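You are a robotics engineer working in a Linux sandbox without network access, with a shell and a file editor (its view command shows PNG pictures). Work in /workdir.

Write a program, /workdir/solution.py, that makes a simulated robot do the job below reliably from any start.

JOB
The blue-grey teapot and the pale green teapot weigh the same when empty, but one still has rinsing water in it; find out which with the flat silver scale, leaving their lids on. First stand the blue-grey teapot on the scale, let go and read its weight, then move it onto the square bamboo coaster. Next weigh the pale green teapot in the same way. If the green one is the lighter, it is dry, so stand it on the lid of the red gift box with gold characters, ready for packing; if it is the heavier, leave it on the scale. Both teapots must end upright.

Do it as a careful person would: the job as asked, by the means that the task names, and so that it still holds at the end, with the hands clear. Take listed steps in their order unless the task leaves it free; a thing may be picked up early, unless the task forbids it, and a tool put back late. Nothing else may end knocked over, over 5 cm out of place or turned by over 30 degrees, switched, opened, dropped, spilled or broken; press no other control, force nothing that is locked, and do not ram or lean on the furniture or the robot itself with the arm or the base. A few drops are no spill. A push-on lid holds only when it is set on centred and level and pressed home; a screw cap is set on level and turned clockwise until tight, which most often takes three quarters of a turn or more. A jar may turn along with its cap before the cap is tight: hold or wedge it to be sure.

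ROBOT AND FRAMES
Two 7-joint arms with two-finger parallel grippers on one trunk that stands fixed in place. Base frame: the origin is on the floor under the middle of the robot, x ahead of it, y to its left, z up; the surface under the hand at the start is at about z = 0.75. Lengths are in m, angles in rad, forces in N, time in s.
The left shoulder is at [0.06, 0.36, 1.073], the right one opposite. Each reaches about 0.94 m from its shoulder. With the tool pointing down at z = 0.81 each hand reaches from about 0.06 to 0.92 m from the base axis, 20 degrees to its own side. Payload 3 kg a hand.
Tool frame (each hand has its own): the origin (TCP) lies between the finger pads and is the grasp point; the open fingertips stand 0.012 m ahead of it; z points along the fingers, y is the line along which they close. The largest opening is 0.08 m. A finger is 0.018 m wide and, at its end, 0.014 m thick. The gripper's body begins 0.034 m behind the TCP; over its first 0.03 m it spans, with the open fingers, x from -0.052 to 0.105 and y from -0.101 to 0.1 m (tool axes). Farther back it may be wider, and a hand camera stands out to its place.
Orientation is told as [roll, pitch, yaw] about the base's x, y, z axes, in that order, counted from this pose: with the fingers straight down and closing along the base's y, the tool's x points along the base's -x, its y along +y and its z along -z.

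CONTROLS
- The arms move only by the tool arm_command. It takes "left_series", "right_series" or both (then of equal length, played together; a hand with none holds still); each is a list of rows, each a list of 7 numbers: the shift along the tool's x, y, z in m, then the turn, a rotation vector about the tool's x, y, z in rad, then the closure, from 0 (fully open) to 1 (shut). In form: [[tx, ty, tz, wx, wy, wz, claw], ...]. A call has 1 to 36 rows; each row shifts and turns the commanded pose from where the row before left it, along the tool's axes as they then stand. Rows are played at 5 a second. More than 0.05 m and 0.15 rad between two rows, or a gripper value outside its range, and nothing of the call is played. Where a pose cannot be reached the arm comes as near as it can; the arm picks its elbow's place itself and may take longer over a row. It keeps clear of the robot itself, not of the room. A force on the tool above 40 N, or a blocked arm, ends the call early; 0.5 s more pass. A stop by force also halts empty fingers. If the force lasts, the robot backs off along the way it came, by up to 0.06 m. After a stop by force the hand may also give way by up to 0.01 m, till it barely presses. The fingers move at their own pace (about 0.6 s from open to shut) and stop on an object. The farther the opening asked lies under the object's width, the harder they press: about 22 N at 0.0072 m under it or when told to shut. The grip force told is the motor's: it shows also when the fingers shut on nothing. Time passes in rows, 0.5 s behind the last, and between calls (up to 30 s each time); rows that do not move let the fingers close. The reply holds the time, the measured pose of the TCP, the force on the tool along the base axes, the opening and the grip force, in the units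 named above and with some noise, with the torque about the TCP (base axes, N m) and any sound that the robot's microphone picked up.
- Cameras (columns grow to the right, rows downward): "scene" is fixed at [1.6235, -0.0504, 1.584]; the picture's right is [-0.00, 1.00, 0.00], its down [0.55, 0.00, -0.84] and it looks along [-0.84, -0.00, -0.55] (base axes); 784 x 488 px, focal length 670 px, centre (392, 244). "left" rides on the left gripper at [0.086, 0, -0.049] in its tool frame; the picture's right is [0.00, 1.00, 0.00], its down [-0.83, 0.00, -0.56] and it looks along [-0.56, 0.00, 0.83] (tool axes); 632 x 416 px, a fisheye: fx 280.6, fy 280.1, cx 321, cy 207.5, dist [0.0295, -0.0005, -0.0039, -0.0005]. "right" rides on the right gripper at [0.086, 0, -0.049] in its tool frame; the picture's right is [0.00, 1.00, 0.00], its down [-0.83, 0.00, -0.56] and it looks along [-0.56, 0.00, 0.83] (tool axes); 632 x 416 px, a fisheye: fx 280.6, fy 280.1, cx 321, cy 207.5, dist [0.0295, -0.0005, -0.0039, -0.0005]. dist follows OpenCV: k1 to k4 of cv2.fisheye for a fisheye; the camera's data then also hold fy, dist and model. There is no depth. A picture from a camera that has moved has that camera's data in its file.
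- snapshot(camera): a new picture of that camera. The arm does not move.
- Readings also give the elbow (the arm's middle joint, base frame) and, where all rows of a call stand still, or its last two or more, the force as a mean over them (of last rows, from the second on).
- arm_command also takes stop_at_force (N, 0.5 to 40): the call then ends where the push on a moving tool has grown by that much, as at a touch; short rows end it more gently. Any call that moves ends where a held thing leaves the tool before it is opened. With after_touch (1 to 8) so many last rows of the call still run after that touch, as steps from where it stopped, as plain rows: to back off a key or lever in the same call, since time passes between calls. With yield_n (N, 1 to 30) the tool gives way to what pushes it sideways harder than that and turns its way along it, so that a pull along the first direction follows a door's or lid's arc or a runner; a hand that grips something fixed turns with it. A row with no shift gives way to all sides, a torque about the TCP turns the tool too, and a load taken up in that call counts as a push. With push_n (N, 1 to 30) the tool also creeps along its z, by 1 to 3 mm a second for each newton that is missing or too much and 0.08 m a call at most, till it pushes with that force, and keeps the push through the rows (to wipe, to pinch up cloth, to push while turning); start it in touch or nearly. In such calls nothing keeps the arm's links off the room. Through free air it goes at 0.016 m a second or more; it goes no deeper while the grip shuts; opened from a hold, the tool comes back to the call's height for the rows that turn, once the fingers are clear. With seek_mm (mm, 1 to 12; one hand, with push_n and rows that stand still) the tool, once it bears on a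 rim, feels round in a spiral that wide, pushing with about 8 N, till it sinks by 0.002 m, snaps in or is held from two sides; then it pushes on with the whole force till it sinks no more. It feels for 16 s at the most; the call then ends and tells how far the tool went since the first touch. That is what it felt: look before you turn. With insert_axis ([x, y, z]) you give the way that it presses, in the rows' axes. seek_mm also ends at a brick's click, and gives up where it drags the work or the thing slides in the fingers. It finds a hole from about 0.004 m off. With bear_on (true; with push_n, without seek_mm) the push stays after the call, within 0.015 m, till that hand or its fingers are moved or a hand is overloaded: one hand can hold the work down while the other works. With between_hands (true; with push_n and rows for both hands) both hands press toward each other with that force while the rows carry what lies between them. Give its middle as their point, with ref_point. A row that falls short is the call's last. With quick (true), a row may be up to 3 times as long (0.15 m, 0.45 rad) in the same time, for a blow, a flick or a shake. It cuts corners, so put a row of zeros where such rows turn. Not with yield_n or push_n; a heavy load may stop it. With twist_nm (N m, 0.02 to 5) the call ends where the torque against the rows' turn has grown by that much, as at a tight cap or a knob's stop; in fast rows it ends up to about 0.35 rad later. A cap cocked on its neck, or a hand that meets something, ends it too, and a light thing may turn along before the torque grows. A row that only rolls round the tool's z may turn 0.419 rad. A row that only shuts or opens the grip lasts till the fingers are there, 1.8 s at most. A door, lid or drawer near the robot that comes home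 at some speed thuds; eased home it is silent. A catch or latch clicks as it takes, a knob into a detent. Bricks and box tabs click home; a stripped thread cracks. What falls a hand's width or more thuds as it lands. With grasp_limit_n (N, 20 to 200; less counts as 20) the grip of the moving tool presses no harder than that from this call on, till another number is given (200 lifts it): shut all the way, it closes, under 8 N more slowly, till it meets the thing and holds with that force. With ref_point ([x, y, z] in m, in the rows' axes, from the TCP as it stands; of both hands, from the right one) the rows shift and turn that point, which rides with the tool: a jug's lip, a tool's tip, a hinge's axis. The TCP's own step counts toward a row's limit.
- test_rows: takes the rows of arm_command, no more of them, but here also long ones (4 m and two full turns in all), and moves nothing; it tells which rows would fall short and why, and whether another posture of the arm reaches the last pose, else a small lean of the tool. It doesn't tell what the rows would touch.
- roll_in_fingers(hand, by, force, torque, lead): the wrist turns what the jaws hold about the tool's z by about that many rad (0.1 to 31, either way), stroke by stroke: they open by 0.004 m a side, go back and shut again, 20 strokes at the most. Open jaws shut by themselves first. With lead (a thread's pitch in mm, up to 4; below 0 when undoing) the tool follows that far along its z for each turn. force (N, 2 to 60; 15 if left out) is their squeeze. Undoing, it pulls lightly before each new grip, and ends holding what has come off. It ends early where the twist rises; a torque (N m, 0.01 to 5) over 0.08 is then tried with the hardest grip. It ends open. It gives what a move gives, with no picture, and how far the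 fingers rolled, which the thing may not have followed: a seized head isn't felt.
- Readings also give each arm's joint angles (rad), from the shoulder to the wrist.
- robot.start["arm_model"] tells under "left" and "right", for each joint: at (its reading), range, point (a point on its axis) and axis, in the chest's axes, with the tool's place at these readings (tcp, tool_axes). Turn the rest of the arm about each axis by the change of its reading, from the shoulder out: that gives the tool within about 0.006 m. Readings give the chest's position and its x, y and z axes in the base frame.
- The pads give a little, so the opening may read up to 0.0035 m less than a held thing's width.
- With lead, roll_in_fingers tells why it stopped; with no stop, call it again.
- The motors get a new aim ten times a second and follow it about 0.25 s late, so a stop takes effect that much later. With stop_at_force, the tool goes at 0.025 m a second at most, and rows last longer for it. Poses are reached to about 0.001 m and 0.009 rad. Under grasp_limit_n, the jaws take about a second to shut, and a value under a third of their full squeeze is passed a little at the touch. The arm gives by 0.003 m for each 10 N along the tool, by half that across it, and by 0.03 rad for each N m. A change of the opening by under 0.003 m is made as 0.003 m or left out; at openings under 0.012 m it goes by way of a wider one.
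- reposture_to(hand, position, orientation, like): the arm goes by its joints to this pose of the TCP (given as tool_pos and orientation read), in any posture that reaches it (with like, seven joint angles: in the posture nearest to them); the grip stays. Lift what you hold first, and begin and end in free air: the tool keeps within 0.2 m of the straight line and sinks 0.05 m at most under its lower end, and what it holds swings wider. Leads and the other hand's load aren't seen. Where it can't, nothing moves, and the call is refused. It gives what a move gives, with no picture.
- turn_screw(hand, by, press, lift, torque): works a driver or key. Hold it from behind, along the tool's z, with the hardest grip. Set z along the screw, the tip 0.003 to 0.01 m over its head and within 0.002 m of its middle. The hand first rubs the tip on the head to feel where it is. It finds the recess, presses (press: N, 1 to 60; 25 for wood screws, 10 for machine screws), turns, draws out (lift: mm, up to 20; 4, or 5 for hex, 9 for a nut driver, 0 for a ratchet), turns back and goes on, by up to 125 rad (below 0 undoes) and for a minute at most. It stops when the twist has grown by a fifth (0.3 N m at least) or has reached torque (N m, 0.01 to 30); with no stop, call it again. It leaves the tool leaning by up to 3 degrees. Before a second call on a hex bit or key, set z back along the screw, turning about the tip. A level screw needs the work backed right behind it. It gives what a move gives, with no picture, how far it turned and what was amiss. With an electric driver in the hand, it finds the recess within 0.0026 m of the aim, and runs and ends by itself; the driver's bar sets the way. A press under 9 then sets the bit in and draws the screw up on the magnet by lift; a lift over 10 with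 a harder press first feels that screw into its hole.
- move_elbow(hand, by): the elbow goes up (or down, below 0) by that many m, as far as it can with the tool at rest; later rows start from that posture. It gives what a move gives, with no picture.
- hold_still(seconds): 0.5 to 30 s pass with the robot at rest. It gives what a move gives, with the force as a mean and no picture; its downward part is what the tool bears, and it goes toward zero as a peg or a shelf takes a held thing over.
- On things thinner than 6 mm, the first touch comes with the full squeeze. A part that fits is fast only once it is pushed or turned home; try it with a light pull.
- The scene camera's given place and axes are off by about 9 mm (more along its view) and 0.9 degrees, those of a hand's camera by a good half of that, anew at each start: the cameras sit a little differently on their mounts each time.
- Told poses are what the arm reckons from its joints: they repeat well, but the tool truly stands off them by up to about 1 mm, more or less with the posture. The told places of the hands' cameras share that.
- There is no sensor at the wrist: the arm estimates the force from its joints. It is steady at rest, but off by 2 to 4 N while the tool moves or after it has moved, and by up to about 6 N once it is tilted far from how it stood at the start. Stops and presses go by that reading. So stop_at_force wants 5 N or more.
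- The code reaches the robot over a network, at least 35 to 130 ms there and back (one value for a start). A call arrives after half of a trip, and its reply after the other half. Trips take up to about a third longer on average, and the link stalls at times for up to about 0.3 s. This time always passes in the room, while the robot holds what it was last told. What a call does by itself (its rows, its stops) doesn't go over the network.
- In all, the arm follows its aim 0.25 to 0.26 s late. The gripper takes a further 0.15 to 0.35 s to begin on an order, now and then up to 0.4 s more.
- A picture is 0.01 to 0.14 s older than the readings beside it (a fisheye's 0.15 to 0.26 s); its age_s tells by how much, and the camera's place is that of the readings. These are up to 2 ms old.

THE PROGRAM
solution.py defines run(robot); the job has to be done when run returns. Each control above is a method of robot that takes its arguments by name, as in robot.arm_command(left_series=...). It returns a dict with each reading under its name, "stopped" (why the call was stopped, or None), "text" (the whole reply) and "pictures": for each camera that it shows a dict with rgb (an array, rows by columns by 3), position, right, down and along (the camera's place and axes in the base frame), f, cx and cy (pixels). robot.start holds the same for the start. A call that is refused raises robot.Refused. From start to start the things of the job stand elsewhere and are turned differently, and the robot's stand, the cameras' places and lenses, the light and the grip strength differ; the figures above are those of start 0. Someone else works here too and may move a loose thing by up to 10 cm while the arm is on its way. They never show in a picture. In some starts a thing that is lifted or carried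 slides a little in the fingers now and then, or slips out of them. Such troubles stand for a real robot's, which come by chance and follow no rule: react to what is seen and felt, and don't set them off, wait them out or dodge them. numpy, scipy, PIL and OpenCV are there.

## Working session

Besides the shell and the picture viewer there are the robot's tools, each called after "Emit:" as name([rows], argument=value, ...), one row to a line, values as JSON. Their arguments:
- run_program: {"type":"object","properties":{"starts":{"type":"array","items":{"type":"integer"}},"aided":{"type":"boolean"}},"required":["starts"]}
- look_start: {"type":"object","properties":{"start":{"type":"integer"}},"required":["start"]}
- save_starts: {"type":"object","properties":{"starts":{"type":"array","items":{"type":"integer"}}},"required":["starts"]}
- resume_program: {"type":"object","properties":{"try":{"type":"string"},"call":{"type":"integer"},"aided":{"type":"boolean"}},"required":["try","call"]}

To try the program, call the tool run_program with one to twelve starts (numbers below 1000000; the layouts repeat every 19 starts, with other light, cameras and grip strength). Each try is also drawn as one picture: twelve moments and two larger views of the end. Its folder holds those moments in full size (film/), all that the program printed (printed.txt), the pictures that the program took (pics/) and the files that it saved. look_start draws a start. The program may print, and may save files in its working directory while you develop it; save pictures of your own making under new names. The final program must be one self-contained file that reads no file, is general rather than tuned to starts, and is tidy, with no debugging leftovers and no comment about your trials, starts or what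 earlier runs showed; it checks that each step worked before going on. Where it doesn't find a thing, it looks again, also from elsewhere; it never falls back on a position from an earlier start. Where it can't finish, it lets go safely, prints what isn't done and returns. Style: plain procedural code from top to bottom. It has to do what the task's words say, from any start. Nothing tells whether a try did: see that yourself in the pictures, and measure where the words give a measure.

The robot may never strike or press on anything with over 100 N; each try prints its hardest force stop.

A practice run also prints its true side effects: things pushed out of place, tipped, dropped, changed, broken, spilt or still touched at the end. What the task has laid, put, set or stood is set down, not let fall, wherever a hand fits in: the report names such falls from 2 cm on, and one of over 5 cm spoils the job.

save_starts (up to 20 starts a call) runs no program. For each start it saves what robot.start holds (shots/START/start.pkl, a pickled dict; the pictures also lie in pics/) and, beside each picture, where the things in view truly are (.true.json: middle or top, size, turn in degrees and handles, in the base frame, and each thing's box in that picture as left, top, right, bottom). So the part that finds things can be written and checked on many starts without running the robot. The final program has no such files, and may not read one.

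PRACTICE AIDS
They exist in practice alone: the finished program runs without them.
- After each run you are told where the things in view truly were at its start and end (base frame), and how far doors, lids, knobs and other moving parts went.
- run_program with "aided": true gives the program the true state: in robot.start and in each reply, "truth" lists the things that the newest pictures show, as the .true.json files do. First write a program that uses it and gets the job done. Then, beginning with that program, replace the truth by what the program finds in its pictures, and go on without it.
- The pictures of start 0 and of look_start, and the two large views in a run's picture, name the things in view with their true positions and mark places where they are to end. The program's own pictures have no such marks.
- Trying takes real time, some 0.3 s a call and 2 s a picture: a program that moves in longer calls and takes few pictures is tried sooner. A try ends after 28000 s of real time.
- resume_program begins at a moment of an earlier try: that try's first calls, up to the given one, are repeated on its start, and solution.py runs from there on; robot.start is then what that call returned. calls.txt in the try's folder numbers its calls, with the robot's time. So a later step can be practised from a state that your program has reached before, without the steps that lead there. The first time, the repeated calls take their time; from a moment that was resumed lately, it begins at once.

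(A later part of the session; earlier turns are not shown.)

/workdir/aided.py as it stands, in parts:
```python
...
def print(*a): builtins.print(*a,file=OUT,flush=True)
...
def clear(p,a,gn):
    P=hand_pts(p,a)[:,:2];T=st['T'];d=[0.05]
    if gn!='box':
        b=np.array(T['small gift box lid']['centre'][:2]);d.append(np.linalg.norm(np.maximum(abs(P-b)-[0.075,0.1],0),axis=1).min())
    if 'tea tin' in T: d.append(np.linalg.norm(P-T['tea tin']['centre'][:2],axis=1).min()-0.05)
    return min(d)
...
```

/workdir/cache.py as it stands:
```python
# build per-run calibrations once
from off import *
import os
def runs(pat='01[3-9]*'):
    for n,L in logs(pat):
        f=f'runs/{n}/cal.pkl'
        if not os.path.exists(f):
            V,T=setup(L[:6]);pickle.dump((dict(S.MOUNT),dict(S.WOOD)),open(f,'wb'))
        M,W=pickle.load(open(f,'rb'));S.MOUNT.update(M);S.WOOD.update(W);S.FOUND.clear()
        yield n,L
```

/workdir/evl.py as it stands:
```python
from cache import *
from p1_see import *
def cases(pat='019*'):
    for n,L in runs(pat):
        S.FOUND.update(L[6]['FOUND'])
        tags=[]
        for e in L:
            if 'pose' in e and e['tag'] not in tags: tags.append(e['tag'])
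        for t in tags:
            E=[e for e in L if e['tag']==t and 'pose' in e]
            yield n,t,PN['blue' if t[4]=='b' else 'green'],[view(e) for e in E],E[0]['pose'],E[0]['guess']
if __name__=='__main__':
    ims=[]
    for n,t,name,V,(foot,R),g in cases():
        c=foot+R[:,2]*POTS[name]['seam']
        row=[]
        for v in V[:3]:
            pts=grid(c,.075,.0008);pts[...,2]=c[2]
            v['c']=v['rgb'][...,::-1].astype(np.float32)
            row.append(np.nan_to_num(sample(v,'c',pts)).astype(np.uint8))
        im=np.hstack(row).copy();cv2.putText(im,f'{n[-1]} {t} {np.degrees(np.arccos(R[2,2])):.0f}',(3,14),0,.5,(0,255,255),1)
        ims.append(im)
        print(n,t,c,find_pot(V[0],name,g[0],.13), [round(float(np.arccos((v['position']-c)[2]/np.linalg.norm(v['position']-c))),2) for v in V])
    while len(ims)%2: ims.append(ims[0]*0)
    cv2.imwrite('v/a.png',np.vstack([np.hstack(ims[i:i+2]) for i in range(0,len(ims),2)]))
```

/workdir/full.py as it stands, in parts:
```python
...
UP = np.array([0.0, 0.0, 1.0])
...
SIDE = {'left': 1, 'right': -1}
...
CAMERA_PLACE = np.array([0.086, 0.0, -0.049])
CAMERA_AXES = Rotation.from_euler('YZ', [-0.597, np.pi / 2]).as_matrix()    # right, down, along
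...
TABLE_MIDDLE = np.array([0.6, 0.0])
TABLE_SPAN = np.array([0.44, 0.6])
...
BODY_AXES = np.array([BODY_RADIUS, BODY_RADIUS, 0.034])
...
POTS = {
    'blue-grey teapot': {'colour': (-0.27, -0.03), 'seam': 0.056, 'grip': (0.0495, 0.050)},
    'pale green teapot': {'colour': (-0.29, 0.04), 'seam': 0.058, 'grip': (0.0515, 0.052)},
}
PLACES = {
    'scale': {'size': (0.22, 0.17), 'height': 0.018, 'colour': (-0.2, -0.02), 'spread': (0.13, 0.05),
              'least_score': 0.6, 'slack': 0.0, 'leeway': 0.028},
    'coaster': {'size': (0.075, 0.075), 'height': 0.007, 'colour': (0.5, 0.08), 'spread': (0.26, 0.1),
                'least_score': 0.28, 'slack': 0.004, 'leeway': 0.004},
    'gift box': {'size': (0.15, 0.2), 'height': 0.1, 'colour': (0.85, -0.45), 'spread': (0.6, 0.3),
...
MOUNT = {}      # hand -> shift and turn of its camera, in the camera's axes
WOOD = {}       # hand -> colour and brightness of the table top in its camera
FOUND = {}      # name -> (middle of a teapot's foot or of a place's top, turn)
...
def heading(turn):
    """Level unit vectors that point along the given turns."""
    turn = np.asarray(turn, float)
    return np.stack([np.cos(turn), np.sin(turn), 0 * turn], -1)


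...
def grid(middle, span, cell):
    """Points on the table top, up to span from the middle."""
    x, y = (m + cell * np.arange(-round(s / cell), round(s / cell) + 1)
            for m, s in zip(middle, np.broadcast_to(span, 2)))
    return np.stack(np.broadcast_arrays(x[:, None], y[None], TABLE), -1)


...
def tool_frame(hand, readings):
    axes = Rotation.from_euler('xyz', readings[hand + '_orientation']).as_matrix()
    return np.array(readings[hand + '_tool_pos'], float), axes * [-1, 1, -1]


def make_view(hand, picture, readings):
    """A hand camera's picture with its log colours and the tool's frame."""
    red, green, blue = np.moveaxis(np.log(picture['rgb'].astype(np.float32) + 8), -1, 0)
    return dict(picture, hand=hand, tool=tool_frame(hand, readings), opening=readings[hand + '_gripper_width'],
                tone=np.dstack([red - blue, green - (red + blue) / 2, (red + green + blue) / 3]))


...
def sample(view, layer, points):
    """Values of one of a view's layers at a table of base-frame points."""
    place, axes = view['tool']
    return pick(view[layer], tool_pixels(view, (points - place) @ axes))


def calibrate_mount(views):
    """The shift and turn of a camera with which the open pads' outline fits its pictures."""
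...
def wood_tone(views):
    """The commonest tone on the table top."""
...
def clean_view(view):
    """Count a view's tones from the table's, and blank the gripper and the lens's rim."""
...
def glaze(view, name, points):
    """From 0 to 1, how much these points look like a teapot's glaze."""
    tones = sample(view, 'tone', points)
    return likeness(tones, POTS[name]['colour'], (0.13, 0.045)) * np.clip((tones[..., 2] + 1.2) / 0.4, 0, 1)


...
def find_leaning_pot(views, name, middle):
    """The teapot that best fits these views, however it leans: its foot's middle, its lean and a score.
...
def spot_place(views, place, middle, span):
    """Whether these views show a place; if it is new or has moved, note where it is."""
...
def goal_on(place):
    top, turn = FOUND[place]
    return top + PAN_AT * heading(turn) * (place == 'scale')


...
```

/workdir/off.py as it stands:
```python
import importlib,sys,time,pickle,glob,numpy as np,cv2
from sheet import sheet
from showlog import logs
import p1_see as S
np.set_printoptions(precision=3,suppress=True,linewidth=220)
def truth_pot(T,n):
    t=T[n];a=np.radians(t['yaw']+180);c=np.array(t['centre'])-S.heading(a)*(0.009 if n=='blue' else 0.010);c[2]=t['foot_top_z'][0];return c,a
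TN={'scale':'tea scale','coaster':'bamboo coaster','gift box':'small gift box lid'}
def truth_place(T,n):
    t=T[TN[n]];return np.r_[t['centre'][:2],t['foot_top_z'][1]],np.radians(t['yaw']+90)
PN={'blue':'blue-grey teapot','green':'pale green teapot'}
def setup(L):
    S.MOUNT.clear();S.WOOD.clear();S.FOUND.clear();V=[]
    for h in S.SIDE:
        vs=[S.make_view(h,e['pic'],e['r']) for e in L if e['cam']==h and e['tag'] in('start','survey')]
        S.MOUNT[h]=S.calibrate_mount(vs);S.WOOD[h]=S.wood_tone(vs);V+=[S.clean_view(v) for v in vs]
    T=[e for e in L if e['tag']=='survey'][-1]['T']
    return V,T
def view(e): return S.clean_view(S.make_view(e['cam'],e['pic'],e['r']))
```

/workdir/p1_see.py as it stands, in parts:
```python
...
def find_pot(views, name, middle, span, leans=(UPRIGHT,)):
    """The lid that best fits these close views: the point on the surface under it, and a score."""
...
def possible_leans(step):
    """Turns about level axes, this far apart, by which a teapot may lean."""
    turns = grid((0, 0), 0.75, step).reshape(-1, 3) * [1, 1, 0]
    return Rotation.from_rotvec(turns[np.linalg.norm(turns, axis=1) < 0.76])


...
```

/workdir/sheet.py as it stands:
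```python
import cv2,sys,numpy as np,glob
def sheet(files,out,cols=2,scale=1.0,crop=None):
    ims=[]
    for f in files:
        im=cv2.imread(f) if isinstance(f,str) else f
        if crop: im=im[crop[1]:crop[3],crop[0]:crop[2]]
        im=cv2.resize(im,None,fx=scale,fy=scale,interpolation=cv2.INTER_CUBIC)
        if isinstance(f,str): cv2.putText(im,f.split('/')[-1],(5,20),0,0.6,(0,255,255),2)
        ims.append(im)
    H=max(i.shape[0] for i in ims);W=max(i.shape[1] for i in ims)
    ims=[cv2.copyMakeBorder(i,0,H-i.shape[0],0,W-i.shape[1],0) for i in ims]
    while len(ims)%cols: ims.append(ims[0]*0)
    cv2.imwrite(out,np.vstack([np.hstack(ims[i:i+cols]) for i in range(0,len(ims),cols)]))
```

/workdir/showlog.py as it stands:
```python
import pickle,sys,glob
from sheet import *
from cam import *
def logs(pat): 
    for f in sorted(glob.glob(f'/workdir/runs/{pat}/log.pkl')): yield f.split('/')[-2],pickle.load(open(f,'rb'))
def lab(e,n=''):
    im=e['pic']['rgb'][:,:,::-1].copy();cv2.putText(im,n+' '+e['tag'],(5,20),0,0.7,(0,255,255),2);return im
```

```bash
cd /workdir && python - <<'E'
from PIL import Image, ImageDraw
names=['089','093','096','111','114','118','132','136','139','153','156','160']
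sheet=Image.new('RGB',(3*420,4*280))
for i,n in enumerate(names):
    im=Image.open(f'runs/023_start125/pics/{n}_left.png').convert('RGB')
    w,h=im.size
    im=im.crop((w//2-210,h//2-160,w//2+210,h//2+120))
    ImageDraw.Draw(im).text((3,3),n,fill=(255,0,0))
    sheet.paste(im,((i%3)*420,(i//3)*280))
sheet.save('v/a.png')
E
cat runs/023_start125/pics/089_left.json; cat evl2.py | head -60; cat devtail.py
```

```text
{"position": [0.6375, 0.2644, 0.9957], "right": [0.833, 0.5533, -0.0004], "down": [0.5291, -0.7963, 0.2934], "along": [0.162, -0.2446, -0.956], "f": 280.6, "cx": 321.0, "cy": 207.5, "fy": 280.1, "dist": [0.0295, -0.0005, -0.0039, -0.0005], "model": "fisheye", "age_s": 0.23}from evl import *
for n,t,name,V,(foot,R),g in cases(sys.argv[1] if len(sys.argv)>1 else '019*'):
    out,up=POTS[name]['grip'];G=foot+R@[out,0,up];o=[]
    for sel in ([0,1,2],):
        t0=time.time();W=[V[i] for i in sel]
        f,lean,sc=find_leaning_pot(W,name,g[0]);a,hs=handle_turn(W,name,f,g[1],1.3,lean)
        gp=f+lean.apply(out*heading(a)+up*UP)
        o.append('lean %.2f err %.2f sc %.2f hs %.2f grip err %s %.0fs'%(lean.magnitude(),np.arccos(min(1,lean.apply(UP)@R[:,2])),sc,hs,np.round((gp-G)@R*1000),time.time()-t0))
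    print(n[-1],t,'%.2f'%np.arccos(R[2,2]),' | '.join(o))


# ================================================================ practice logging
import pickle, traceback, time as _time
_OUT = open('out.txt', 'w'); _LOG = []; _T = {}
np.set_printoptions(precision=4, suppress=True, linewidth=200)
def _p(*a): print(f"{NOW['readings']['clock']:6.1f}", *a, file=_OUT, flush=True)
def _short(x):
    if isinstance(x, Rotation): return 'lean' + str(x.as_rotvec())
    if isinstance(x, dict): return 'view:' + x['hand'] if 'hand' in x else '{}'
    if isinstance(x, (list, tuple)): return '(' + ' '.join(_short(y) for y in x) + ')'
    if isinstance(x, (float, np.floating)): return f'{x:.3f}'
    return str(x)
def _wrap(name, enter=False):
    f = globals()[name]
    def g(*a, **k):
        if enter: _p('>', name, _short(a))
        r = f(*a, **k)
        _p('  ', name, '' if enter else _short(a), '->', _short(r)); return r
    globals()[name] = g
for _n in ('calibrate_mount', 'find_place', 'likely_pots', 'find_pot', 'find_leaning_pot', 'handle_turn', 'read_display', 'plan_carry'): _wrap(_n)
for _n in ('take_handle', 'carry', 'put_pot', 'stand_up'): _wrap(_n, True)
_follow, _open = follow, set_opening
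def follow(hand, way, *a, **k):
    end = way[-1]
    if len(way) > 2: _p('   way top %.3f' % way[:, 2].max(), 'len %.2f' % np.linalg.norm(np.diff(way[:, :3], axis=0), axis=1).sum())
    ok = _follow(hand, way, *a, **k); r = NOW['readings']
    if not ok or OPENING[hand] == SHUT or k:
        _p('   move', hand, end[:3], 'at', r[hand + '_tool_pos'], 'w', r[hand + '_gripper_width'], 'F', r[hand + '_force'], str(r['stopped'])[:70] if not ok else '', r.get('sound', ''))
    if AIDED and OPENING[hand] == SHUT: snapshot(hand, 'held')
    return ok
def set_opening(hand, o):
    was = OPENING[hand]; _open(hand, o); r = NOW['readings']
    if was != o and SHUT in (o, was):
        _p('   opening', o, r[hand + '_gripper_width'], r[hand + '_grasp_force'], r[hand + '_tool_pos'])
        if AIDED: snapshot(hand, 'held')
def snapshot(hand, tag=None):
    import sys
    if not tag: NOW['readings'] = NOW['robot'].hold_still(seconds=0.5)
    r = NOW['robot'].snapshot(camera=hand); tag = tag or sys._getframe(1).f_code.co_name
    for t in r.get('truth', []):
        n = t['name']
        if n == 'teapot':
            n = 'blue' if t['size'][0] < 0.124 else 'green'
            q, R = tool_frame(hand, NOW['readings']); a = np.radians(t['yaw'] + 180)
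            if np.linalg.norm(q - t['centre']) < 0.2:
                _p('      true', n, (t['centre'] - heading(a) * (0.009 if n == 'blue' else 0.01))[:2], t['foot_top_z'][0], f'turn {wrap(a):.3f} tilt', t['tilt'], 'handle in tool', np.round((t['handles'][0] - q) @ R * 1000) if tag == 'held' else '')
        _T[n] = t
    _LOG.append(dict(cam=hand, tag=tag, pic=r['pictures'][hand], T=dict(_T), FOUND=dict(FOUND), r={k: v for k, v in NOW['readings'].items() if k not in ('pictures', 'truth', 'text')}))
    return make_view(hand, r['pictures'][hand], NOW['readings'])
_run = run
def run(robot):
    global AIDED
    AIDED = 'truth' in robot.start
    try: _run(robot)
    finally: pickle.dump(_LOG, open('log.pkl', 'wb')); _p('cpu', _time.process_time())
```

View /workdir/v/a.png

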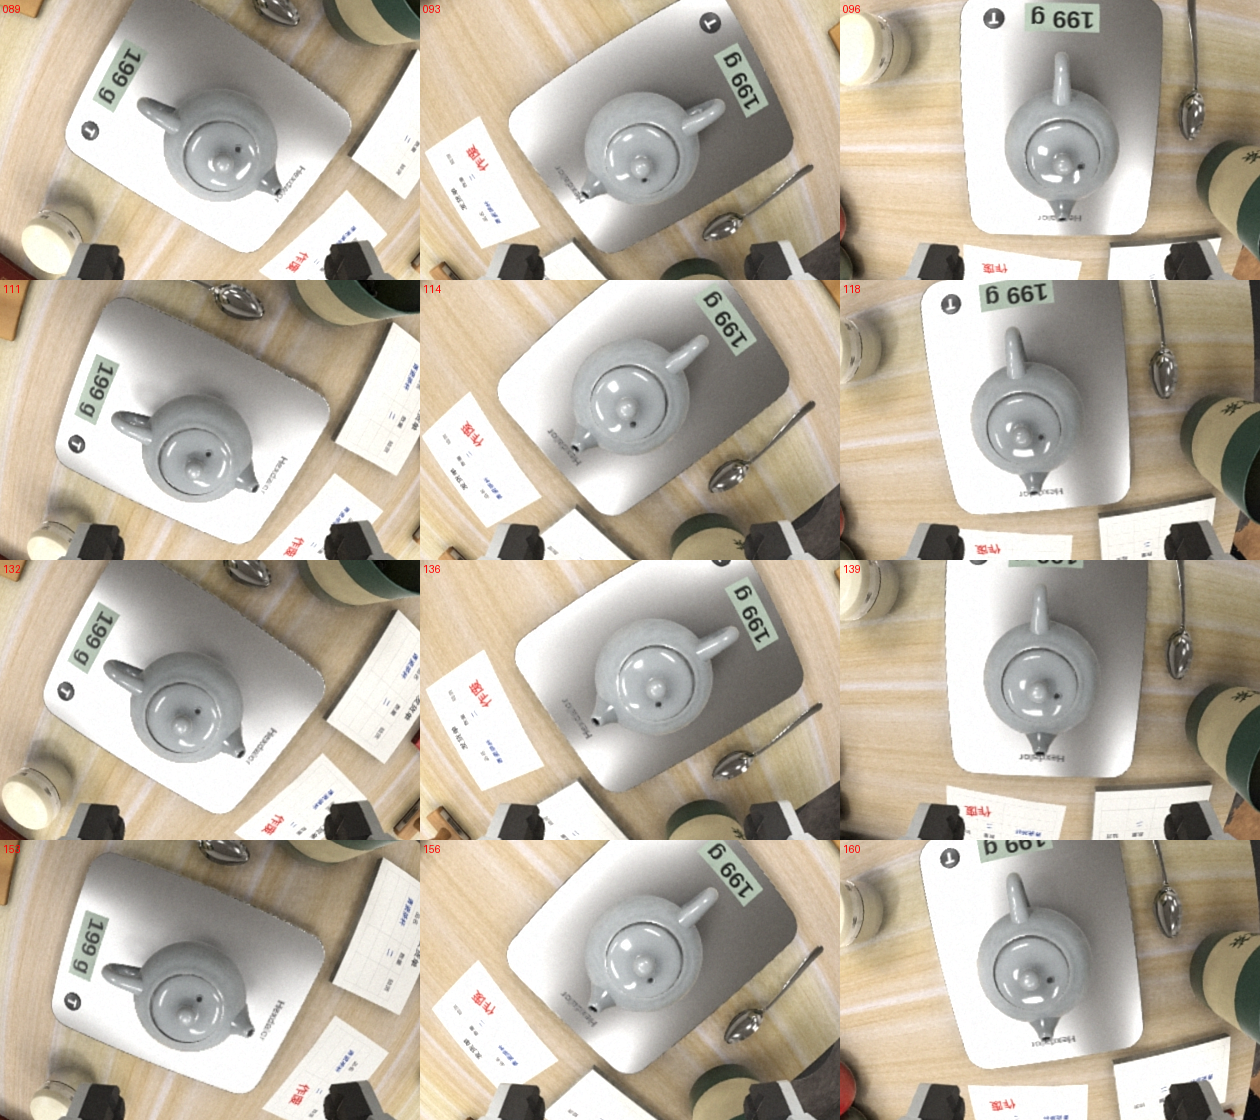

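```bash
cd /workdir && cat evl.py && ls runs | grep -E "^0(19|20|21)" && cat > evu.py <<'E'
"""Views of a tidy run rebuilt from its pics."""
import json, glob, sys, time
from PIL import Image
from full import *
import full
def load(path):
    j=json.load(open(path.replace('.png','.json')))
    hand=path.split('_')[-1][:-4]
    C=np.array([j['right'],j['down'],j['along']]).T
    axes=Rotation.from_matrix(C@CAMERA_AXES.T).as_matrix()
    place=np.array(j['position'])-axes@CAMERA_PLACE
    pic=dict(j,rgb=np.array(Image.open(path).convert('RGB')),position=np.array(j['position']))
    r={hand+'_orientation':Rotation.from_matrix(axes*[-1,1,-1]).as_euler('xyz'),hand+'_tool_pos':place,hand+'_gripper_width':0.08}
    return make_view(hand,pic,r)
def setup(run):
    MOUNT.clear();WOOD.clear();FOUND.clear()
    views=[]
    for hand in SIDE:
        own=[load(p) for p in sorted(glob.glob(f'{run}/pics/*_{hand}.png'))[1:4]]
        MOUNT[hand]=calibrate_mount(own);WOOD[hand]=wood_tone(own)
        views+=[clean_view(v) for v in own]
    for p in PLACES: spot_place(views,p,TABLE_MIDDLE,TABLE_SPAN)
if __name__=='__main__':
    run='runs/023_start125';setup(run);print(FOUND)
    name='blue-grey teapot';ims=[]
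    for tri in (('089','093','096'),('111','114','118'),('132','136','139'),('153','156','160')):
        V=[clean_view(load(f'{run}/pics/{n}_left.png')) for n in tri]
        f,lean,sc=find_leaning_pot(V,name,goal_on('scale'))
        print(f.round(3),lean.as_rotvec().round(2),round(lean.magnitude(),2),round(float(sc),2))
        ims.append(np.hstack([np.nan_to_num(glaze(v,name,grid(f,0.08,0.0007)+0.05*UP)) for v in V]))
    Image.fromarray((np.vstack(ims[:2])*255).astype(np.uint8)).save('v/a.png')
E
python evu.py
```

```text
from cache import *
from p1_see import *
def cases(pat='019*'):
    for n,L in runs(pat):
        S.FOUND.update(L[6]['FOUND'])
        tags=[]
        for e in L:
            if 'pose' in e and e['tag'] not in tags: tags.append(e['tag'])
        for t in tags:
            E=[e for e in L if e['tag']==t and 'pose' in e]
            yield n,t,PN['blue' if t[4]=='b' else 'green'],[view(e) for e in E],E[0]['pose'],E[0]['guess']
if __name__=='__main__':
    ims=[]
    for n,t,name,V,(foot,R),g in cases():
        c=foot+R[:,2]*POTS[name]['seam']
        row=[]
        for v in V[:3]:
            pts=grid(c,.075,.0008);pts[...,2]=c[2]
            v['c']=v['rgb'][...,::-1].astype(np.float32)
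            row.append(np.nan_to_num(sample(v,'c',pts)).astype(np.uint8))
        im=np.hstack(row).copy();cv2.putText(im,f'{n[-1]} {t} {np.degrees(np.arccos(R[2,2])):.0f}',(3,14),0,.5,(0,255,255),1)
        ims.append(im)
        print(n,t,c,find_pot(V[0],name,g[0],.13), [round(float(np.arccos((v['position']-c)[2]/np.linalg.norm(v['position']-c))),2) for v in V])
    while len(ims)%2: ims.append(ims[0]*0)
    cv2.imwrite('v/a.png',np.vstack([np.hstack(ims[i:i+2]) for i in range(0,len(ims),2)]))
019_start0
019_start8
020_start103
020_start104
020_start108
021_start103
021_start105
021_start106
{'scale': (array([0.6495, 0.22  , 0.768 ]), np.float64(0.0)), 'coaster': (array([0.410625, 0.256875, 0.757   ]), np.float64(0.08726646259971647)), 'gift box': (array([ 0.525, -0.17 ,  0.85 ]), np.float64(0.0))}
[0.653 0.185 0.786] [-0.7   0.25  0.  ] 0.74 0.57
[0.666 0.194 0.778] [-0.5  0.   0. ] 0.5 0.59
[0.643 0.193 0.785] [-0.55  0.45  0.  ] 0.71 0.58
[0.643 0.197 0.782] [-0.45  0.45  0.  ] 0.64 0.59
```

View /workdir/v/a.png

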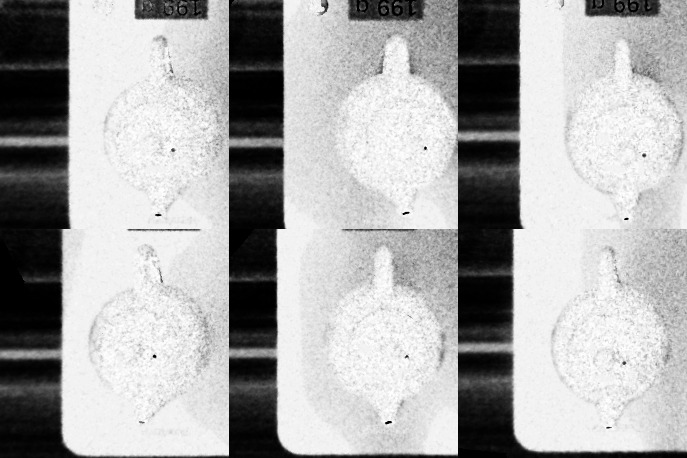

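```bash
cd /workdir && cat cache.py | head -40; echo ------; cat evl4.py | head -40; echo -----; sed -n 1,60p leanexp.py; ls runs/020_start103 runs/021_start105; for r in 022_start115 022_start118 023_start129; do echo $r; grep snapshot runs/$r/calls.txt | awk '{printf "%s@%s ", $1,$2}'; echo; ls runs/$r/pics | grep png | tr '\n' ' '; echo; done
```

```text
# build per-run calibrations once
from off import *
import os
def runs(pat='01[3-9]*'):
    for n,L in logs(pat):
        f=f'runs/{n}/cal.pkl'
        if not os.path.exists(f):
            V,T=setup(L[:6]);pickle.dump((dict(S.MOUNT),dict(S.WOOD)),open(f,'wb'))
        M,W=pickle.load(open(f,'rb'));S.MOUNT.update(M);S.WOOD.update(W);S.FOUND.clear()
        yield n,L
------
from evl import *
ims=[]
for n,t,name,V,foot,R,g,(f,lean,sc),M in pickle.load(open('/tmp/lean.pkl','rb')):
    S.MOUNT.update(M);out,up=POTS[name]['grip'];G=foot+R@[out,0,up];o=[]
    h=lean.inv().apply(R[:,0]);tr=np.arctan2(h[1],h[0])
    for W in ([V[0]],[V[1]],[V[2]],V[:3]):
        for ex in (None,g[1]):
            a,hs=handle_turn(W,name,f,ex,lean)
            o.append('%4.0f/%2.0f'%(np.degrees(wrap(a-tr)),hs*100))
        o.append('|')
    print(n[-1],t,'pitch %5.2f guess err %3.0f'%(np.arcsin(R[2,0]),np.degrees(wrap(g[1]-tr))),' '.join(o))
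-----

REF = {}
def truth_pts(name):
    T = _LOG[-1]['T']; n = 'blue' if 'blue' in name else 'green'
    pot = T[n]
    lids = [t for t in NOW['truth'] if t['name'] == 'teapot lid']
    lid = min(lids, key=lambda t: np.linalg.norm(np.array(t['centre']) - pot['centre']))
    return np.array([pot['centre'], lid['centre'], pot['handles'][0]]), pot
_snap2 = snapshot
def snapshot(hand, tag=None):
    import sys
    rob = NOW['robot']; orig = rob.snapshot
    class R:
        def __getattr__(s, k): return getattr(rob, k)
        def snapshot(s, **k):
            r = orig(**k); NOW['truth'] = r.get('truth', []); return r
    NOW['robot'] = R()
    try: v = _snap2(hand, tag or (NOW.get('tag') or 'look'))
    finally: NOW['robot'] = rob
    _LOG[-1]['truth'] = NOW['truth']
    return v
_snap3 = snapshot
def snapshot(hand, tag=None):
    if tag == 'held': return
    NOW['readings'] = NOW['robot'].hold_still(seconds=0.5)
    return _snap3(hand, tag)
def true_pose(name):
    P, pot = truth_pts(name)
    if name not in REF:
        a = np.radians(pot['yaw'] + 180); foot = np.array(pot['centre']) - heading(a) * -(-0.009 if 'blue' in name else -0.01); foot[2] = pot['foot_top_z'][0]
        REF[name] = (P - foot) @ Rotation.from_euler('z', a).as_matrix(); REF[name][:, 1] = 0
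        _p('REF', name, REF[name].tolist())
    Q = REF[name]
    R = Rotation.align_vectors(P - P.mean(0), Q - Q.mean(0))[0].as_matrix()
    return P.mean(0) - R @ Q.mean(0), R, pot['tilt']
def grip_on(hand, pose):
    travel(hand, raised(pose, 0.085)); set_opening(hand, AJAR)
    move(hand, raised(pose, 0.045), 0.06)
    if not (move(hand, raised(pose, 0.012), 0.02, stop_at_force=7) and move(hand, pose, 0.008, stop_at_force=6)):
        move(hand, raised(present_pose(hand), 0.001), 0.008)
    set_opening(hand, SHUT)
def experiment(name, rng, count):
    out, up = POTS[name]['grip']; hand = 'left'
    for k in range(count):
        NOW['tag'] = 'look'
        locate_pot(hand, name)
        foot, R, tilt = true_pose(name)
        if tilt > 3: _p('STILL TILTED', tilt); return False
        mid = FOUND['scale'][0]
        while True:
            d = rng.uniform(-0.012, 0.032)
            if rng.random() < 0.6: spot = mid + [-0.11 - d, rng.uniform(-0.03, 0.06), 0]
            else: spot = mid + [rng.uniform(-0.01, 0.04) + 0.03, -0.085 - d, 0]
            turn = rng.uniform(0, 2 * np.pi) if rng.random() < 0.5 else np.pi + rng.uniform(-0.6, 0.6)
            start = grip_pose(name, *FOUND[name], 0); end = grip_pose(name, spot, turn, 0)
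            NOW['tops'] = map_tops(name)
            if reachable(hand, [start, end]) and low_way(hand, name, start, raised(end, HOVER)) is not None and crowding(name, end) < 0.05: break
        if not take_handle(hand, name, start): continue
        hover(hand, name, raised(end, HOVER), 0)
        if True: set_down(hand, end[2])
runs/020_start103:
calls.txt
film
film.png
log.pkl
out.txt
pics
printed.txt
solution.py

runs/021_start105:
calls.txt
film
film.png
log.pkl
out.txt
pics
printed.txt
solution.py
022_start115
4@6.7 7@10.3 10@13.8 14@22.0 17@25.5 20@29.0 24@46.2 27@52.3 30@56.9 41@80.4 44@86.1 47@90.2 61@130.6 64@136.3 67@140.4 70@155.1 73@159.7 81@177.7 89@193.7 92@198.6 95@202.6 98@206.7 101@210.8 104@215.0 112@233.1 119@247.8 122@252.8 126@264.2 129@267.9 139@300.9 147@316.1 150@321.4 153@325.4 156@331.0 160@338.9 163@343.1 173@376.0 181@390.4 184@396.3 
000_left.png 000_right.png 000_scene.png 005_left.png 008_left.png 012_left.png 017_right.png 021_right.png 024_right.png 029_left.png 033_left.png 037_left.png 051_left.png 055_left.png 059_left.png 078_left.png 081_left.png 085_left.png 089_left.png 092_left.png 102_left.png 111_left.png 115_left.png 118_left.png 121_left.png 125_left.png 128_left.png 137_left.png 145_left.png 149_left.png 153_right.png 157_right.png 168_right.png 177_right.png 180_right.png 184_right.png 187_right.png 191_left.png 195_left.png 206_left.png 215_left.png 218_left.png 
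022_start118
4@6.8 7@10.3 10@13.7 14@22.0 17@25.4 20@28.9 24@46.7 27@52.6 30@57.3 38@75.9 46@91.4 49@96.2 52@100.2 55@104.8 58@109.4 61@113.4 69@132.3 72@136.1 79@150.2 82@157.7 86@169.0 89@172.6 100@194.2 103@202.4 107@213.7 110@224.8 113@228.7 123@262.8 131@278.6 134@283.9 137@287.9 140@293.4 144@301.3 147@305.4 157@335.7 164@349.6 167@357.4 
000_left.png 000_right.png 000_scene.png 005_left.png 008_left.png 012_left.png 017_right.png 021_right.png 024_right.png 029_left.png 033_left.png 037_left.png 047_left.png 057_left.png 061_left.png 065_left.png 069_left.png 072_left.png 076_left.png 086_left.png 089_left.png 098_left.png 102_left.png 107_right.png 110_right.png 123_right.png 127_right.png 132_right.png 136_right.png 139_right.png 151_right.png 160_right.png 164_right.png 167_right.png 170_right.png 175_left.png 178_left.png 190_left.png 197_left.png 201_left.png 
023_start129
4@6.6 7@10.0 10@13.4 14@21.6 17@25.0 20@28.4 24@45.8 27@51.7 30@56.0 38@74.6 46@90.5 49@95.2 52@99.1 56@107.6 60@116.0 63@120.4 72@144.5 75@149.6 83@164.6 86@171.2 90@182.9 93@186.2 106@211.2 109@215.4 124@261.1 128@272.1 131@276.9 140@299.1 148@314.8 151@319.6 154@323.3 158@331.7 162@340.5 165@344.5 176@366.4 179@372.0 182@376.0 185@388.0 188@392.0 198@421.1 206@435.0 210@444.9 
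000_left.png 000_right.png 000_scene.png 005_left.png 008_left.png 012_left.png 017_right.png 021_right.png 024_right.png 029_left.png 033_left.png 037_left.png 047_left.png 058_left.png 061_left.png 065_left.png 070_right.png 075_left.png 079_left.png 090_left.png 094_left.png 103_left.png 107_left.png 112_right.png 115_right.png 130_right.png 133_right.png 152_right.png 156_left.png 160_left.png 170_left.png 179_left.png 182_left.png 185_left.png 190_right.png 194_left.png 197_left.png 210_left.png 213_left.png 216_left.png 220_left.png 223_left.png 234_left.png 243_left.png 247_right.png 
```

```bash
cd /workdir && sed -n 60,100p leanexp.py; grep -h REF runs/020_start103/out.txt runs/021_start105/out.txt; cat off.py | head -30; python - <<'E'
import pickle
L=pickle.load(open('runs/020_start103/log.pkl','rb'))
print([ (e['tag'], 'pose' in e) for e in L][:40]); print(L[12].keys())
E
```

```text
        if True: set_down(hand, end[2])
        else:
            move(hand, raised(end, 0.018), 0.025); set_opening(hand, AJAR)
        FOUND[name] = spot, turn
        NOW['tag'] = f'lean{"b" if "blue" in name else "g"}{k}'
        n0 = len(_LOG)
        _p('LEAN', name, f'd {d:.3f} spot', spot, f'turn {turn:.2f}')
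        stand_up(hand, name)
        for e in _LOG[n0:]: e['guess'] = spot, turn
        _p('AFTER', true_pose(name)[2], 'views', len(_LOG) - n0)
    return True
def _run(robot):
    NOW.update(robot=robot, readings=robot.start, tag='survey')
    OPENING.update(left=WIDE_OPEN, right=WIDE_OPEN)
    rng = np.random.default_rng(int(abs(robot.start['left_tool_pos'][0]) * 1e4))
    blue, green = POTS
    search_table([*PLACES, *POTS])
    if experiment(blue, rng, 3): put_pot(blue, 'coaster')
    put_pot(green, 'scale')
    experiment(green, rng, 6)
    withdraw()
  44.6 REF blue-grey teapot [[0.009, 0.0, 0.028000000000000025], [0.0, 0.0, 0.06000000000000005], [0.065, 0.0, 0.03400000000000003]]
  44.5 REF blue-grey teapot [[0.008999999999999994, 0.0, 0.028000000000000025], [0.0, 0.0, 0.06000000000000005], [0.06399999999999999, 0.0, 0.03400000000000003]]
 235.0 REF pale green teapot [[0.010000000000000002, 0.0, 0.029000000000000026], [0.0008076118445748778, 0.0, 0.061999999999999944], [0.06868986283848345, 0.0, 0.03500000000000003]]
import importlib,sys,time,pickle,glob,numpy as np,cv2
from sheet import sheet
from showlog import logs
import p1_see as S
np.set_printoptions(precision=3,suppress=True,linewidth=220)
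def truth_pot(T,n):
    t=T[n];a=np.radians(t['yaw']+180);c=np.array(t['centre'])-S.heading(a)*(0.009 if n=='blue' else 0.010);c[2]=t['foot_top_z'][0];return c,a
TN={'scale':'tea scale','coaster':'bamboo coaster','gift box':'small gift box lid'}
def truth_place(T,n):
    t=T[TN[n]];return np.r_[t['centre'][:2],t['foot_top_z'][1]],np.radians(t['yaw']+90)
PN={'blue':'blue-grey teapot','green':'pale green teapot'}
def setup(L):
    S.MOUNT.clear();S.WOOD.clear();S.FOUND.clear();V=[]
    for h in S.SIDE:
        vs=[S.make_view(h,e['pic'],e['r']) for e in L if e['cam']==h and e['tag'] in('start','survey')]
        S.MOUNT[h]=S.calibrate_mount(vs);S.WOOD[h]=S.wood_tone(vs);V+=[S.clean_view(v) for v in vs]
    T=[e for e in L if e['tag']=='survey'][-1]['T']
    return V,T
def view(e): return S.clean_view(S.make_view(e['cam'],e['pic'],e['r']))
[('survey', False), ('survey', False), ('survey', False), ('survey', False), ('survey', False), ('survey', False), ('look', False), ('look', False), ('leanb0', False), ('leanb0', False), ('leanb0', False), ('look', False), ('look', False), ('look', False), ('look', False), ('look', False), ('look', False), ('look', False), ('look', False), ('look', False), ('look', False), ('look', False)]
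dict_keys(['cam', 'tag', 'pic', 'T', 'FOUND', 'r', 'truth'])
```

```bash
cd /workdir && cat > mkset.py <<'E'
"""All triples of views after a fall, with the true lean where known."""
import pickle, numpy as np
import evl, evu, full
import p1_see as S
from cache import runs, view, PN
from scipy.spatial.transform import Rotation
REF={'blue':np.array([[.009,0,.028],[0,0,.06],[.0645,0,.034]]),'green':np.array([[.01,0,.029],[0,0,.062],[.0687,0,.035]])}
out=[]
def keep(label,name,V,guess,true,M,F):
    for v in V: v.pop('rgb',None)
    foot,sc=full_find(V,name,guess,M,F)
    out.append(dict(label=label,name=name,V=V,guess=guess,true=true,M=dict(M),F=dict(F),foot=foot,sc=sc))
    print(label,None if true is None else round(float(np.arccos(true[2])),2),round(float(sc),2),flush=True)
def full_find(V,name,guess,M,F):
    M,F=dict(M),dict(F)
    full.MOUNT.clear();full.MOUNT.update(M);full.FOUND.clear();full.FOUND.update(F)
    return full.find_pot(V,name,guess,0.08,full.possible_leans(0.23))
for n,t,name,V,(foot,R),g in evl.cases('019*'):
    keep(n+t,name,V[:3],g[0],R[:,2],S.MOUNT,S.FOUND)
for n,L in runs('02[01]*'):
    for tag in sorted({e['tag'] for e in L if e['tag'].startswith('lean')}):
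        E=[e for e in L if e['tag']==tag]; c='blue' if tag[4]=='b' else 'green'
        for k in range(0,len(E)-2,3):
            e=E[k+2];pot=e['T'][c]
            lids=[t for t in e['truth'] if t['name']=='teapot lid']
            if not lids: continue
            lid=min(lids,key=lambda t:np.linalg.norm(np.array(t['centre'])-pot['centre']))
            P=np.array([pot['centre'],lid['centre'],pot['handles'][0]]);Q=REF[c]
            R=Rotation.align_vectors(P-P.mean(0),Q-Q.mean(0))[0].as_matrix()
            keep(f'{n}{tag}.{k//3}',PN[c],[view(x) for x in E[k:k+3]],np.array(pot['centre']),R[:,2] if pot['tilt']>2 else S.UP,S.MOUNT,{k:v for k,v in e['FOUND'].items()})
B,G=PN['blue'],PN['green']
for run,name,guess,tris,true in (
  ('023_start125',B,(.668,.22),[('089_left','093_left','096_left'),('111_left','114_left','118_left'),('132_left','136_left','139_left'),('153_left','156_left','160_left')],S.UP),
  ('023_start129',G,(.718,.22),[('210_left','213_left','216_left')],S.UP),
  ('022_start118',G,(.8,-.29),[('123_right','127_right','132_right')],S.UP),
  ('022_start115',B,(.7,.1),[('051_left','055_left','059_left')],None),
  ('022_start115',B,(.7,.1),[('078_left','081_left','085_left')],S.UP)):
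    evu.setup('runs/'+run)
    for tri in tris:
        V=[full.clean_view(evu.load(f'runs/{run}/pics/{n}.png')) for n in tri]
        keep(run+tri[0],name,V,np.r_[guess,.75],true,full.MOUNT,full.FOUND)
pickle.dump(out,open('/tmp/leanset.pkl','wb'))
E
time python mkset.py | paste - - -
```

```text
Still running in the background as job /tmp/bash_jobs.1000/dff78340b4be (pid 6476).
```

```bash
cat /tmp/bash_jobs.1000/dff78340b4be/stdout /tmp/bash_jobs.1000/dff78340b4be/stderr; nproc
```

```text
019_start0leanb0 0.35 0.39	019_start0leanb1 0.38 0.35	019_start0leanb2 0.59 0.31
019_start0leanb3 0.02 0.54	019_start0leanb4 0.48 0.45	019_start0leanb5 0.02 0.63
019_start8leanb0 0.7 0.35	019_start8leanb1 0.7 0.42	019_start8leanb2 0.63 0.41
019_start8leanb3 0.47 0.43	019_start8leanb4 0.31 0.51	019_start8leanb5 0.67 0.42
019_start8leang0 0.03 0.51	019_start8leang1 0.52 0.4	019_start8leang2 0.68 0.32
020_start103leanb0.0 1.96 0.17	020_start104leanb0.0 0.49 0.5	020_start104leanb0.1 0.0 0.57
020_start104leanb1.0 0.0 0.54	020_start108leanb0.0 0.62 0.45	020_start108leanb0.1 0.0 0.8
020_start108leanb1.0 0.61 0.45	020_start108leanb1.1 0.0 0.54	020_start108leanb2.0 0.0 0.48
020_start108leanb3.0 0.54 0.45	020_start108leanb3.1 0.0 0.62	020_start108leanb4.0 0.27 0.5
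020_start108leanb4.1 0.0 0.49	020_start108leanb4.2 0.1 0.05	020_start108leanb4.3 0.0 0.18
020_start108leanb4.4 0.0 0.01	020_start108leanb4.5 0.0 0.17	020_start108leanb4.6 0.0 0.03
021_start103leanb0.0 0.75 0.38	021_start103leanb0.1 0.0 0.59	021_start103leanb1.0 0.0 0.77
021_start103leanb2.0 0.74 0.41	021_start103leanb2.1 0.0 0.43	021_start103leanb2.2 0.0 0.4
021_start103leanb2.3 0.0 0.12	021_start103leanb2.4 0.0 0.0	021_start103leang0.0 0.0 0.74
021_start103leang1.0 0.69 0.34	021_start103leang1.1 0.0 0.46	021_start103leang2.0 0.58 0.4
021_start103leang2.1 0.0 0.43	021_start103leang3.0 1.08 0.15	021_start105leanb0.0 0.62 0.48
021_start105leanb0.1 0.09 0.77	021_start105leang0.0 0.49 0.4	021_start105leang0.1 0.0 0.41
021_start105leang1.0 0.72 0.32	021_start105leang1.1 0.0 0.47	021_start105leang2.0 0.33 0.41
021_start105leang2.1 0.0 0.48	021_start105leang3.0 0.74 0.36	021_start105leang3.1 0.0 0.59
021_start105leang4.0 0.0 0.61	021_start105leang5.0 0.61 0.38	021_start105leang5.1 0.0 0.67
021_start106leanb0.0 0.0 0.81	021_start106leanb1.0 0.3 0.51	021_start106leanb1.1 0.13 0.49
021_start106leang0.0 1.08 0.13	023_start125089_left 0.0 0.57	023_start125111_left 0.0 0.59
023_start125132_left 0.0 0.58	023_start125153_left 0.0 0.59	023_start129210_left 0.0 0.64
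022_start118123_right 0.0 0.48	022_start115051_left None 0.5	022_start115078_left 0.0 0.5

real	10m41.901s
user	10m26.607s
sys	0m12.574s
2
```

```bash
cd /workdir && cat > evv.py <<'E'
import pickle,sys
from full import *
D=[d for d in pickle.load(open('/tmp/leanset.pkl','rb')) if d['sc']>=.24 and not d['label'].endswith('.2')]
leans=possible_leans(0.05);A=leans.as_matrix()
def rings(view,lid,seam,sizes):
    centre=lid-A@seam/2
    eye=np.einsum('li,lij->lj',view['position']-centre,A)/BODY_AXES
    far=(eye**2).sum(1)[:,None,None]
    circle=np.cross(eye[:,None],heading(np.arange(72)*np.pi/36))
    circle*=np.sqrt(1-1/far)/np.linalg.norm(circle,axis=-1,keepdims=True)
    return [centre[:,None]+np.einsum('lij,laj->lai',A,(eye[:,None]/far+s*circle)*BODY_AXES) for s in sizes]
S=[]
for d in D:
    MOUNT.update(d['M']);name=d['name'];seam=POTS[name]['seam']*UP;lid=d['foot']+seam+.003*UP;per=[]
    for v in d['V']:
        v['tone']=cv2.GaussianBlur(v['tone'],(0,0),0.8) if 'blur' in sys.argv else v['tone']
        R=rings(v,lid,seam,(.93,.96,1.04,1.07))
        per.append(([sample(v,'tone',r) for r in R],[np.nan_to_num(glaze(v,name,r)) for r in R]))
    S.append(per)
def score(kind,per,w=(1,2,.3),s=.2):
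    tot=0
    for T,G in per:
        gi,go=(G[0]+G[1])/2,(G[2]+G[3])/2
        step=np.nan_to_num(np.linalg.norm(((T[0]+T[1])-(T[2]+T[3]))/2*w,axis=-1))
        step1=np.nan_to_num(np.linalg.norm((T[1]-T[2])*w,axis=-1))
        tot=tot+{'A':gi-go,'B':gi*np.tanh(step/s),'B1':G[1]*np.tanh(step1/s),'C':gi-go+gi*np.tanh(step/s),'C1':G[1]-G[2]+G[1]*np.tanh(step1/s),'E1':np.tanh(step1/s)}[kind].mean(1)
    return tot
for kind,w,s in [('A',(1,2,.3),.2)]+[(k,w,s) for k in ('B','B1','C1','E1') for w in ((1,2,.3),(1,2,.6),(1,2,1)) for s in (.1,.2)]:
    up,le=[],[]
    for d,per in zip(D,S):
        if d['true'] is None: continue
        u=A[np.argmax(score(kind,per,w,s))][:,2];err=np.arccos(min(1,u@d['true']))
        (up if d['true'][2]>.995 else le).append(err)
    up,le=np.array(up),np.array(le)
    print(kind,w,s,'upright n',len(up),'>.15:',(up>=.15).sum(),'top',np.sort(up)[-4:].round(2),'| leaning n',len(le),'mean %.3f'%le.mean(),'top',np.sort(le)[-3:].round(2))
E
time python evv.py; python evv.py blur
```

```text
A (1, 2, 0.3) 0.2 upright n 31 >.15: 4 top [0.5  0.64 0.71 0.74] | leaning n 29 mean 0.074 top [0.13 0.13 0.23]
B (1, 2, 0.3) 0.1 upright n 31 >.15: 2 top [0.1  0.1  0.16 0.2 ] | leaning n 29 mean 0.073 top [0.13 0.14 0.23]
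B (1, 2, 0.3) 0.2 upright n 31 >.15: 1 top [0.1  0.1  0.11 0.2 ] | leaning n 29 mean 0.065 top [0.12 0.13 0.23]
B (1, 2, 0.6) 0.1 upright n 31 >.15: 2 top [0.1  0.1  0.16 0.24] | leaning n 29 mean 0.069 top [0.13 0.14 0.17]
B (1, 2, 0.6) 0.2 upright n 31 >.15: 0 top [0.1  0.1  0.1  0.11] | leaning n 29 mean 0.067 top [0.13 0.14 0.17]
B (1, 2, 1) 0.1 upright n 31 >.15: 2 top [0.1  0.11 0.16 0.24] | leaning n 29 mean 0.069 top [0.13 0.14 0.17]
B (1, 2, 1) 0.2 upright n 31 >.15: 0 top [0.1  0.1  0.1  0.11] | leaning n 29 mean 0.065 top [0.13 0.14 0.17]
B1 (1, 2, 0.3) 0.1 upright n 31 >.15: 3 top [0.11 0.16 0.16 0.2 ] | leaning n 29 mean 0.068 top [0.13 0.16 0.17]
B1 (1, 2, 0.3) 0.2 upright n 31 >.15: 1 top [0.11 0.11 0.11 0.16] | leaning n 29 mean 0.065 top [0.13 0.13 0.17]
B1 (1, 2, 0.6) 0.1 upright n 31 >.15: 3 top [0.11 0.16 0.16 0.2 ] | leaning n 29 mean 0.068 top [0.14 0.16 0.17]
B1 (1, 2, 0.6) 0.2 upright n 31 >.15: 0 top [0.11 0.11 0.11 0.11] | leaning n 29 mean 0.064 top [0.13 0.13 0.17]
B1 (1, 2, 1) 0.1 upright n 31 >.15: 3 top [0.11 0.16 0.16 0.2 ] | leaning n 29 mean 0.069 top [0.14 0.16 0.17]
B1 (1, 2, 1) 0.2 upright n 31 >.15: 0 top [0.11 0.11 0.11 0.11] | leaning n 29 mean 0.065 top [0.14 0.16 0.17]
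C1 (1, 2, 0.3) 0.1 upright n 31 >.15: 1 top [0.11 0.11 0.11 0.16] | leaning n 29 mean 0.066 top [0.12 0.13 0.23]
C1 (1, 2, 0.3) 0.2 upright n 31 >.15: 0 top [0.1  0.11 0.11 0.11] | leaning n 29 mean 0.066 top [0.13 0.13 0.23]
C1 (1, 2, 0.6) 0.1 upright n 31 >.15: 1 top [0.11 0.11 0.11 0.16] | leaning n 29 mean 0.066 top [0.12 0.13 0.23]
C1 (1, 2, 0.6) 0.2 upright n 31 >.15: 0 top [0.11 0.11 0.11 0.13] | leaning n 29 mean 0.064 top [0.13 0.13 0.17]
C1 (1, 2, 1) 0.1 upright n 31 >.15: 0 top [0.11 0.11 0.11 0.13] | leaning n 29 mean 0.066 top [0.12 0.13 0.23]
C1 (1, 2, 1) 0.2 upright n 31 >.15: 0 top [0.11 0.11 0.11 0.13] | leaning n 29 mean 0.062 top [0.13 0.13 0.17]
E1 (1, 2, 0.3) 0.1 upright n 31 >.15: 0 top [0.07 0.07 0.1  0.1 ] | leaning n 29 mean 0.060 top [0.1  0.1  0.17]
E1 (1, 2, 0.3) 0.2 upright n 31 >.15: 0 top [0.07 0.07 0.1  0.1 ] | leaning n 29 mean 0.061 top [0.1  0.13 0.17]
E1 (1, 2, 0.6) 0.1 upright n 31 >.15: 0 top [0.07 0.1  0.1  0.1 ] | leaning n 29 mean 0.057 top [0.1  0.11 0.14]
E1 (1, 2, 0.6) 0.2 upright n 31 >.15: 0 top [0.1  0.1  0.1  0.11] | leaning n 29 mean 0.058 top [0.09 0.11 0.17]
E1 (1, 2, 1) 0.1 upright n 31 >.15: 0 top [0.1  0.1  0.1  0.11] | leaning n 29 mean 0.058 top [0.11 0.12 0.14]
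E1 (1, 2, 1) 0.2 upright n 31 >.15: 0 top [0.1  0.1  0.1  0.11] | leaning n 29 mean 0.057 top [0.11 0.14 0.14]
A (1, 2, 0.3) 0.2 upright n 31 >.15: 3 top [0.11 0.5  0.64 0.71] | leaning n 29 mean 0.073 top [0.13 0.13 0.23]
B (1, 2, 0.3) 0.1 upright n 31 >.15: 2 top [0.1  0.1  0.16 0.2 ] | leaning n 29 mean 0.073 top [0.13 0.14 0.23]
B (1, 2, 0.3) 0.2 upright n 31 >.15: 2 top [0.1  0.11 0.16 0.2 ] | leaning n 29 mean 0.065 top [0.12 0.13 0.23]
B (1, 2, 0.6) 0.1 upright n 31 >.15: 2 top [0.1  0.1  0.16 0.24] | leaning n 29 mean 0.070 top [0.13 0.14 0.17]
B (1, 2, 0.6) 0.2 upright n 31 >.15: 1 top [0.1  0.1  0.11 0.2 ] | leaning n 29 mean 0.065 top [0.13 0.14 0.17]
B (1, 2, 1) 0.1 upright n 31 >.15: 2 top [0.1  0.11 0.16 0.24] | leaning n 29 mean 0.068 top [0.14 0.14 0.17]
B (1, 2, 1) 0.2 upright n 31 >.15: 1 top [0.1  0.1  0.11 0.2 ] | leaning n 29 mean 0.065 top [0.13 0.14 0.17]
B1 (1, 2, 0.3) 0.1 upright n 31 >.15: 3 top [0.11 0.16 0.16 0.2 ] | leaning n 29 mean 0.067 top [0.12 0.16 0.23]
B1 (1, 2, 0.3) 0.2 upright n 31 >.15: 1 top [0.11 0.11 0.11 0.16] | leaning n 29 mean 0.067 top [0.12 0.13 0.23]
B1 (1, 2, 0.6) 0.1 upright n 31 >.15: 3 top [0.11 0.16 0.16 0.2 ] | leaning n 29 mean 0.067 top [0.14 0.14 0.17]
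B1 (1, 2, 0.6) 0.2 upright n 31 >.15: 0 top [0.11 0.11 0.11 0.11] | leaning n 29 mean 0.065 top [0.13 0.14 0.17]
B1 (1, 2, 1) 0.1 upright n 31 >.15: 4 top [0.16 0.16 0.16 0.2 ] | leaning n 29 mean 0.071 top [0.14 0.16 0.17]
B1 (1, 2, 1) 0.2 upright n 31 >.15: 0 top [0.11 0.11 0.11 0.11] | leaning n 29 mean 0.063 top [0.13 0.14 0.17]
C1 (1, 2, 0.3) 0.1 upright n 31 >.15: 1 top [0.11 0.11 0.11 0.16] | leaning n 29 mean 0.066 top [0.12 0.13 0.23]
C1 (1, 2, 0.3) 0.2 upright n 31 >.15: 0 top [0.1  0.1  0.11 0.11] | leaning n 29 mean 0.066 top [0.13 0.13 0.23]
C1 (1, 2, 0.6) 0.1 upright n 31 >.15: 1 top [0.11 0.11 0.11 0.16] | leaning n 29 mean 0.065 top [0.12 0.13 0.23]
C1 (1, 2, 0.6) 0.2 upright n 31 >.15: 0 top [0.1  0.11 0.11 0.11] | leaning n 29 mean 0.066 top [0.13 0.13 0.23]
C1 (1, 2, 1) 0.1 upright n 31 >.15: 1 top [0.11 0.11 0.11 0.16] | leaning n 29 mean 0.066 top [0.12 0.13 0.23]
C1 (1, 2, 1) 0.2 upright n 31 >.15: 0 top [0.11 0.11 0.11 0.11] | leaning n 29 mean 0.064 top [0.13 0.13 0.17]
E1 (1, 2, 0.3) 0.1 upright n 31 >.15: 0 top [0.07 0.07 0.1  0.1 ] | leaning n 29 mean 0.059 top [0.1  0.1  0.17]
E1 (1, 2, 0.3) 0.2 upright n 31 >.15: 0 top [0.07 0.07 0.1  0.1 ] | leaning n 29 mean 0.062 top [0.1  0.13 0.17]
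E1 (1, 2, 0.6) 0.1 upright n 31 >.15: 0 top [0.07 0.1  0.1  0.1 ] | leaning n 29 mean 0.057 top [0.1  0.14 0.17]
E1 (1, 2, 0.6) 0.2 upright n 31 >.15: 0 top [0.07 0.1  0.1  0.1 ] | leaning n 29 mean 0.058 top [0.1  0.1  0.17]
E1 (1, 2, 1) 0.1 upright n 31 >.15: 0 top [0.07 0.1  0.1  0.1 ] | leaning n 29 mean 0.058 top [0.1  0.12 0.14]
E1 (1, 2, 1) 0.2 upright n 31 >.15: 0 top [0.1 0.1 0.1 0.1] | leaning n 29 mean 0.057 top [0.11 0.14 0.14]
real	0m46.699s
user	0m45.060s
sys	0m1.238s
```

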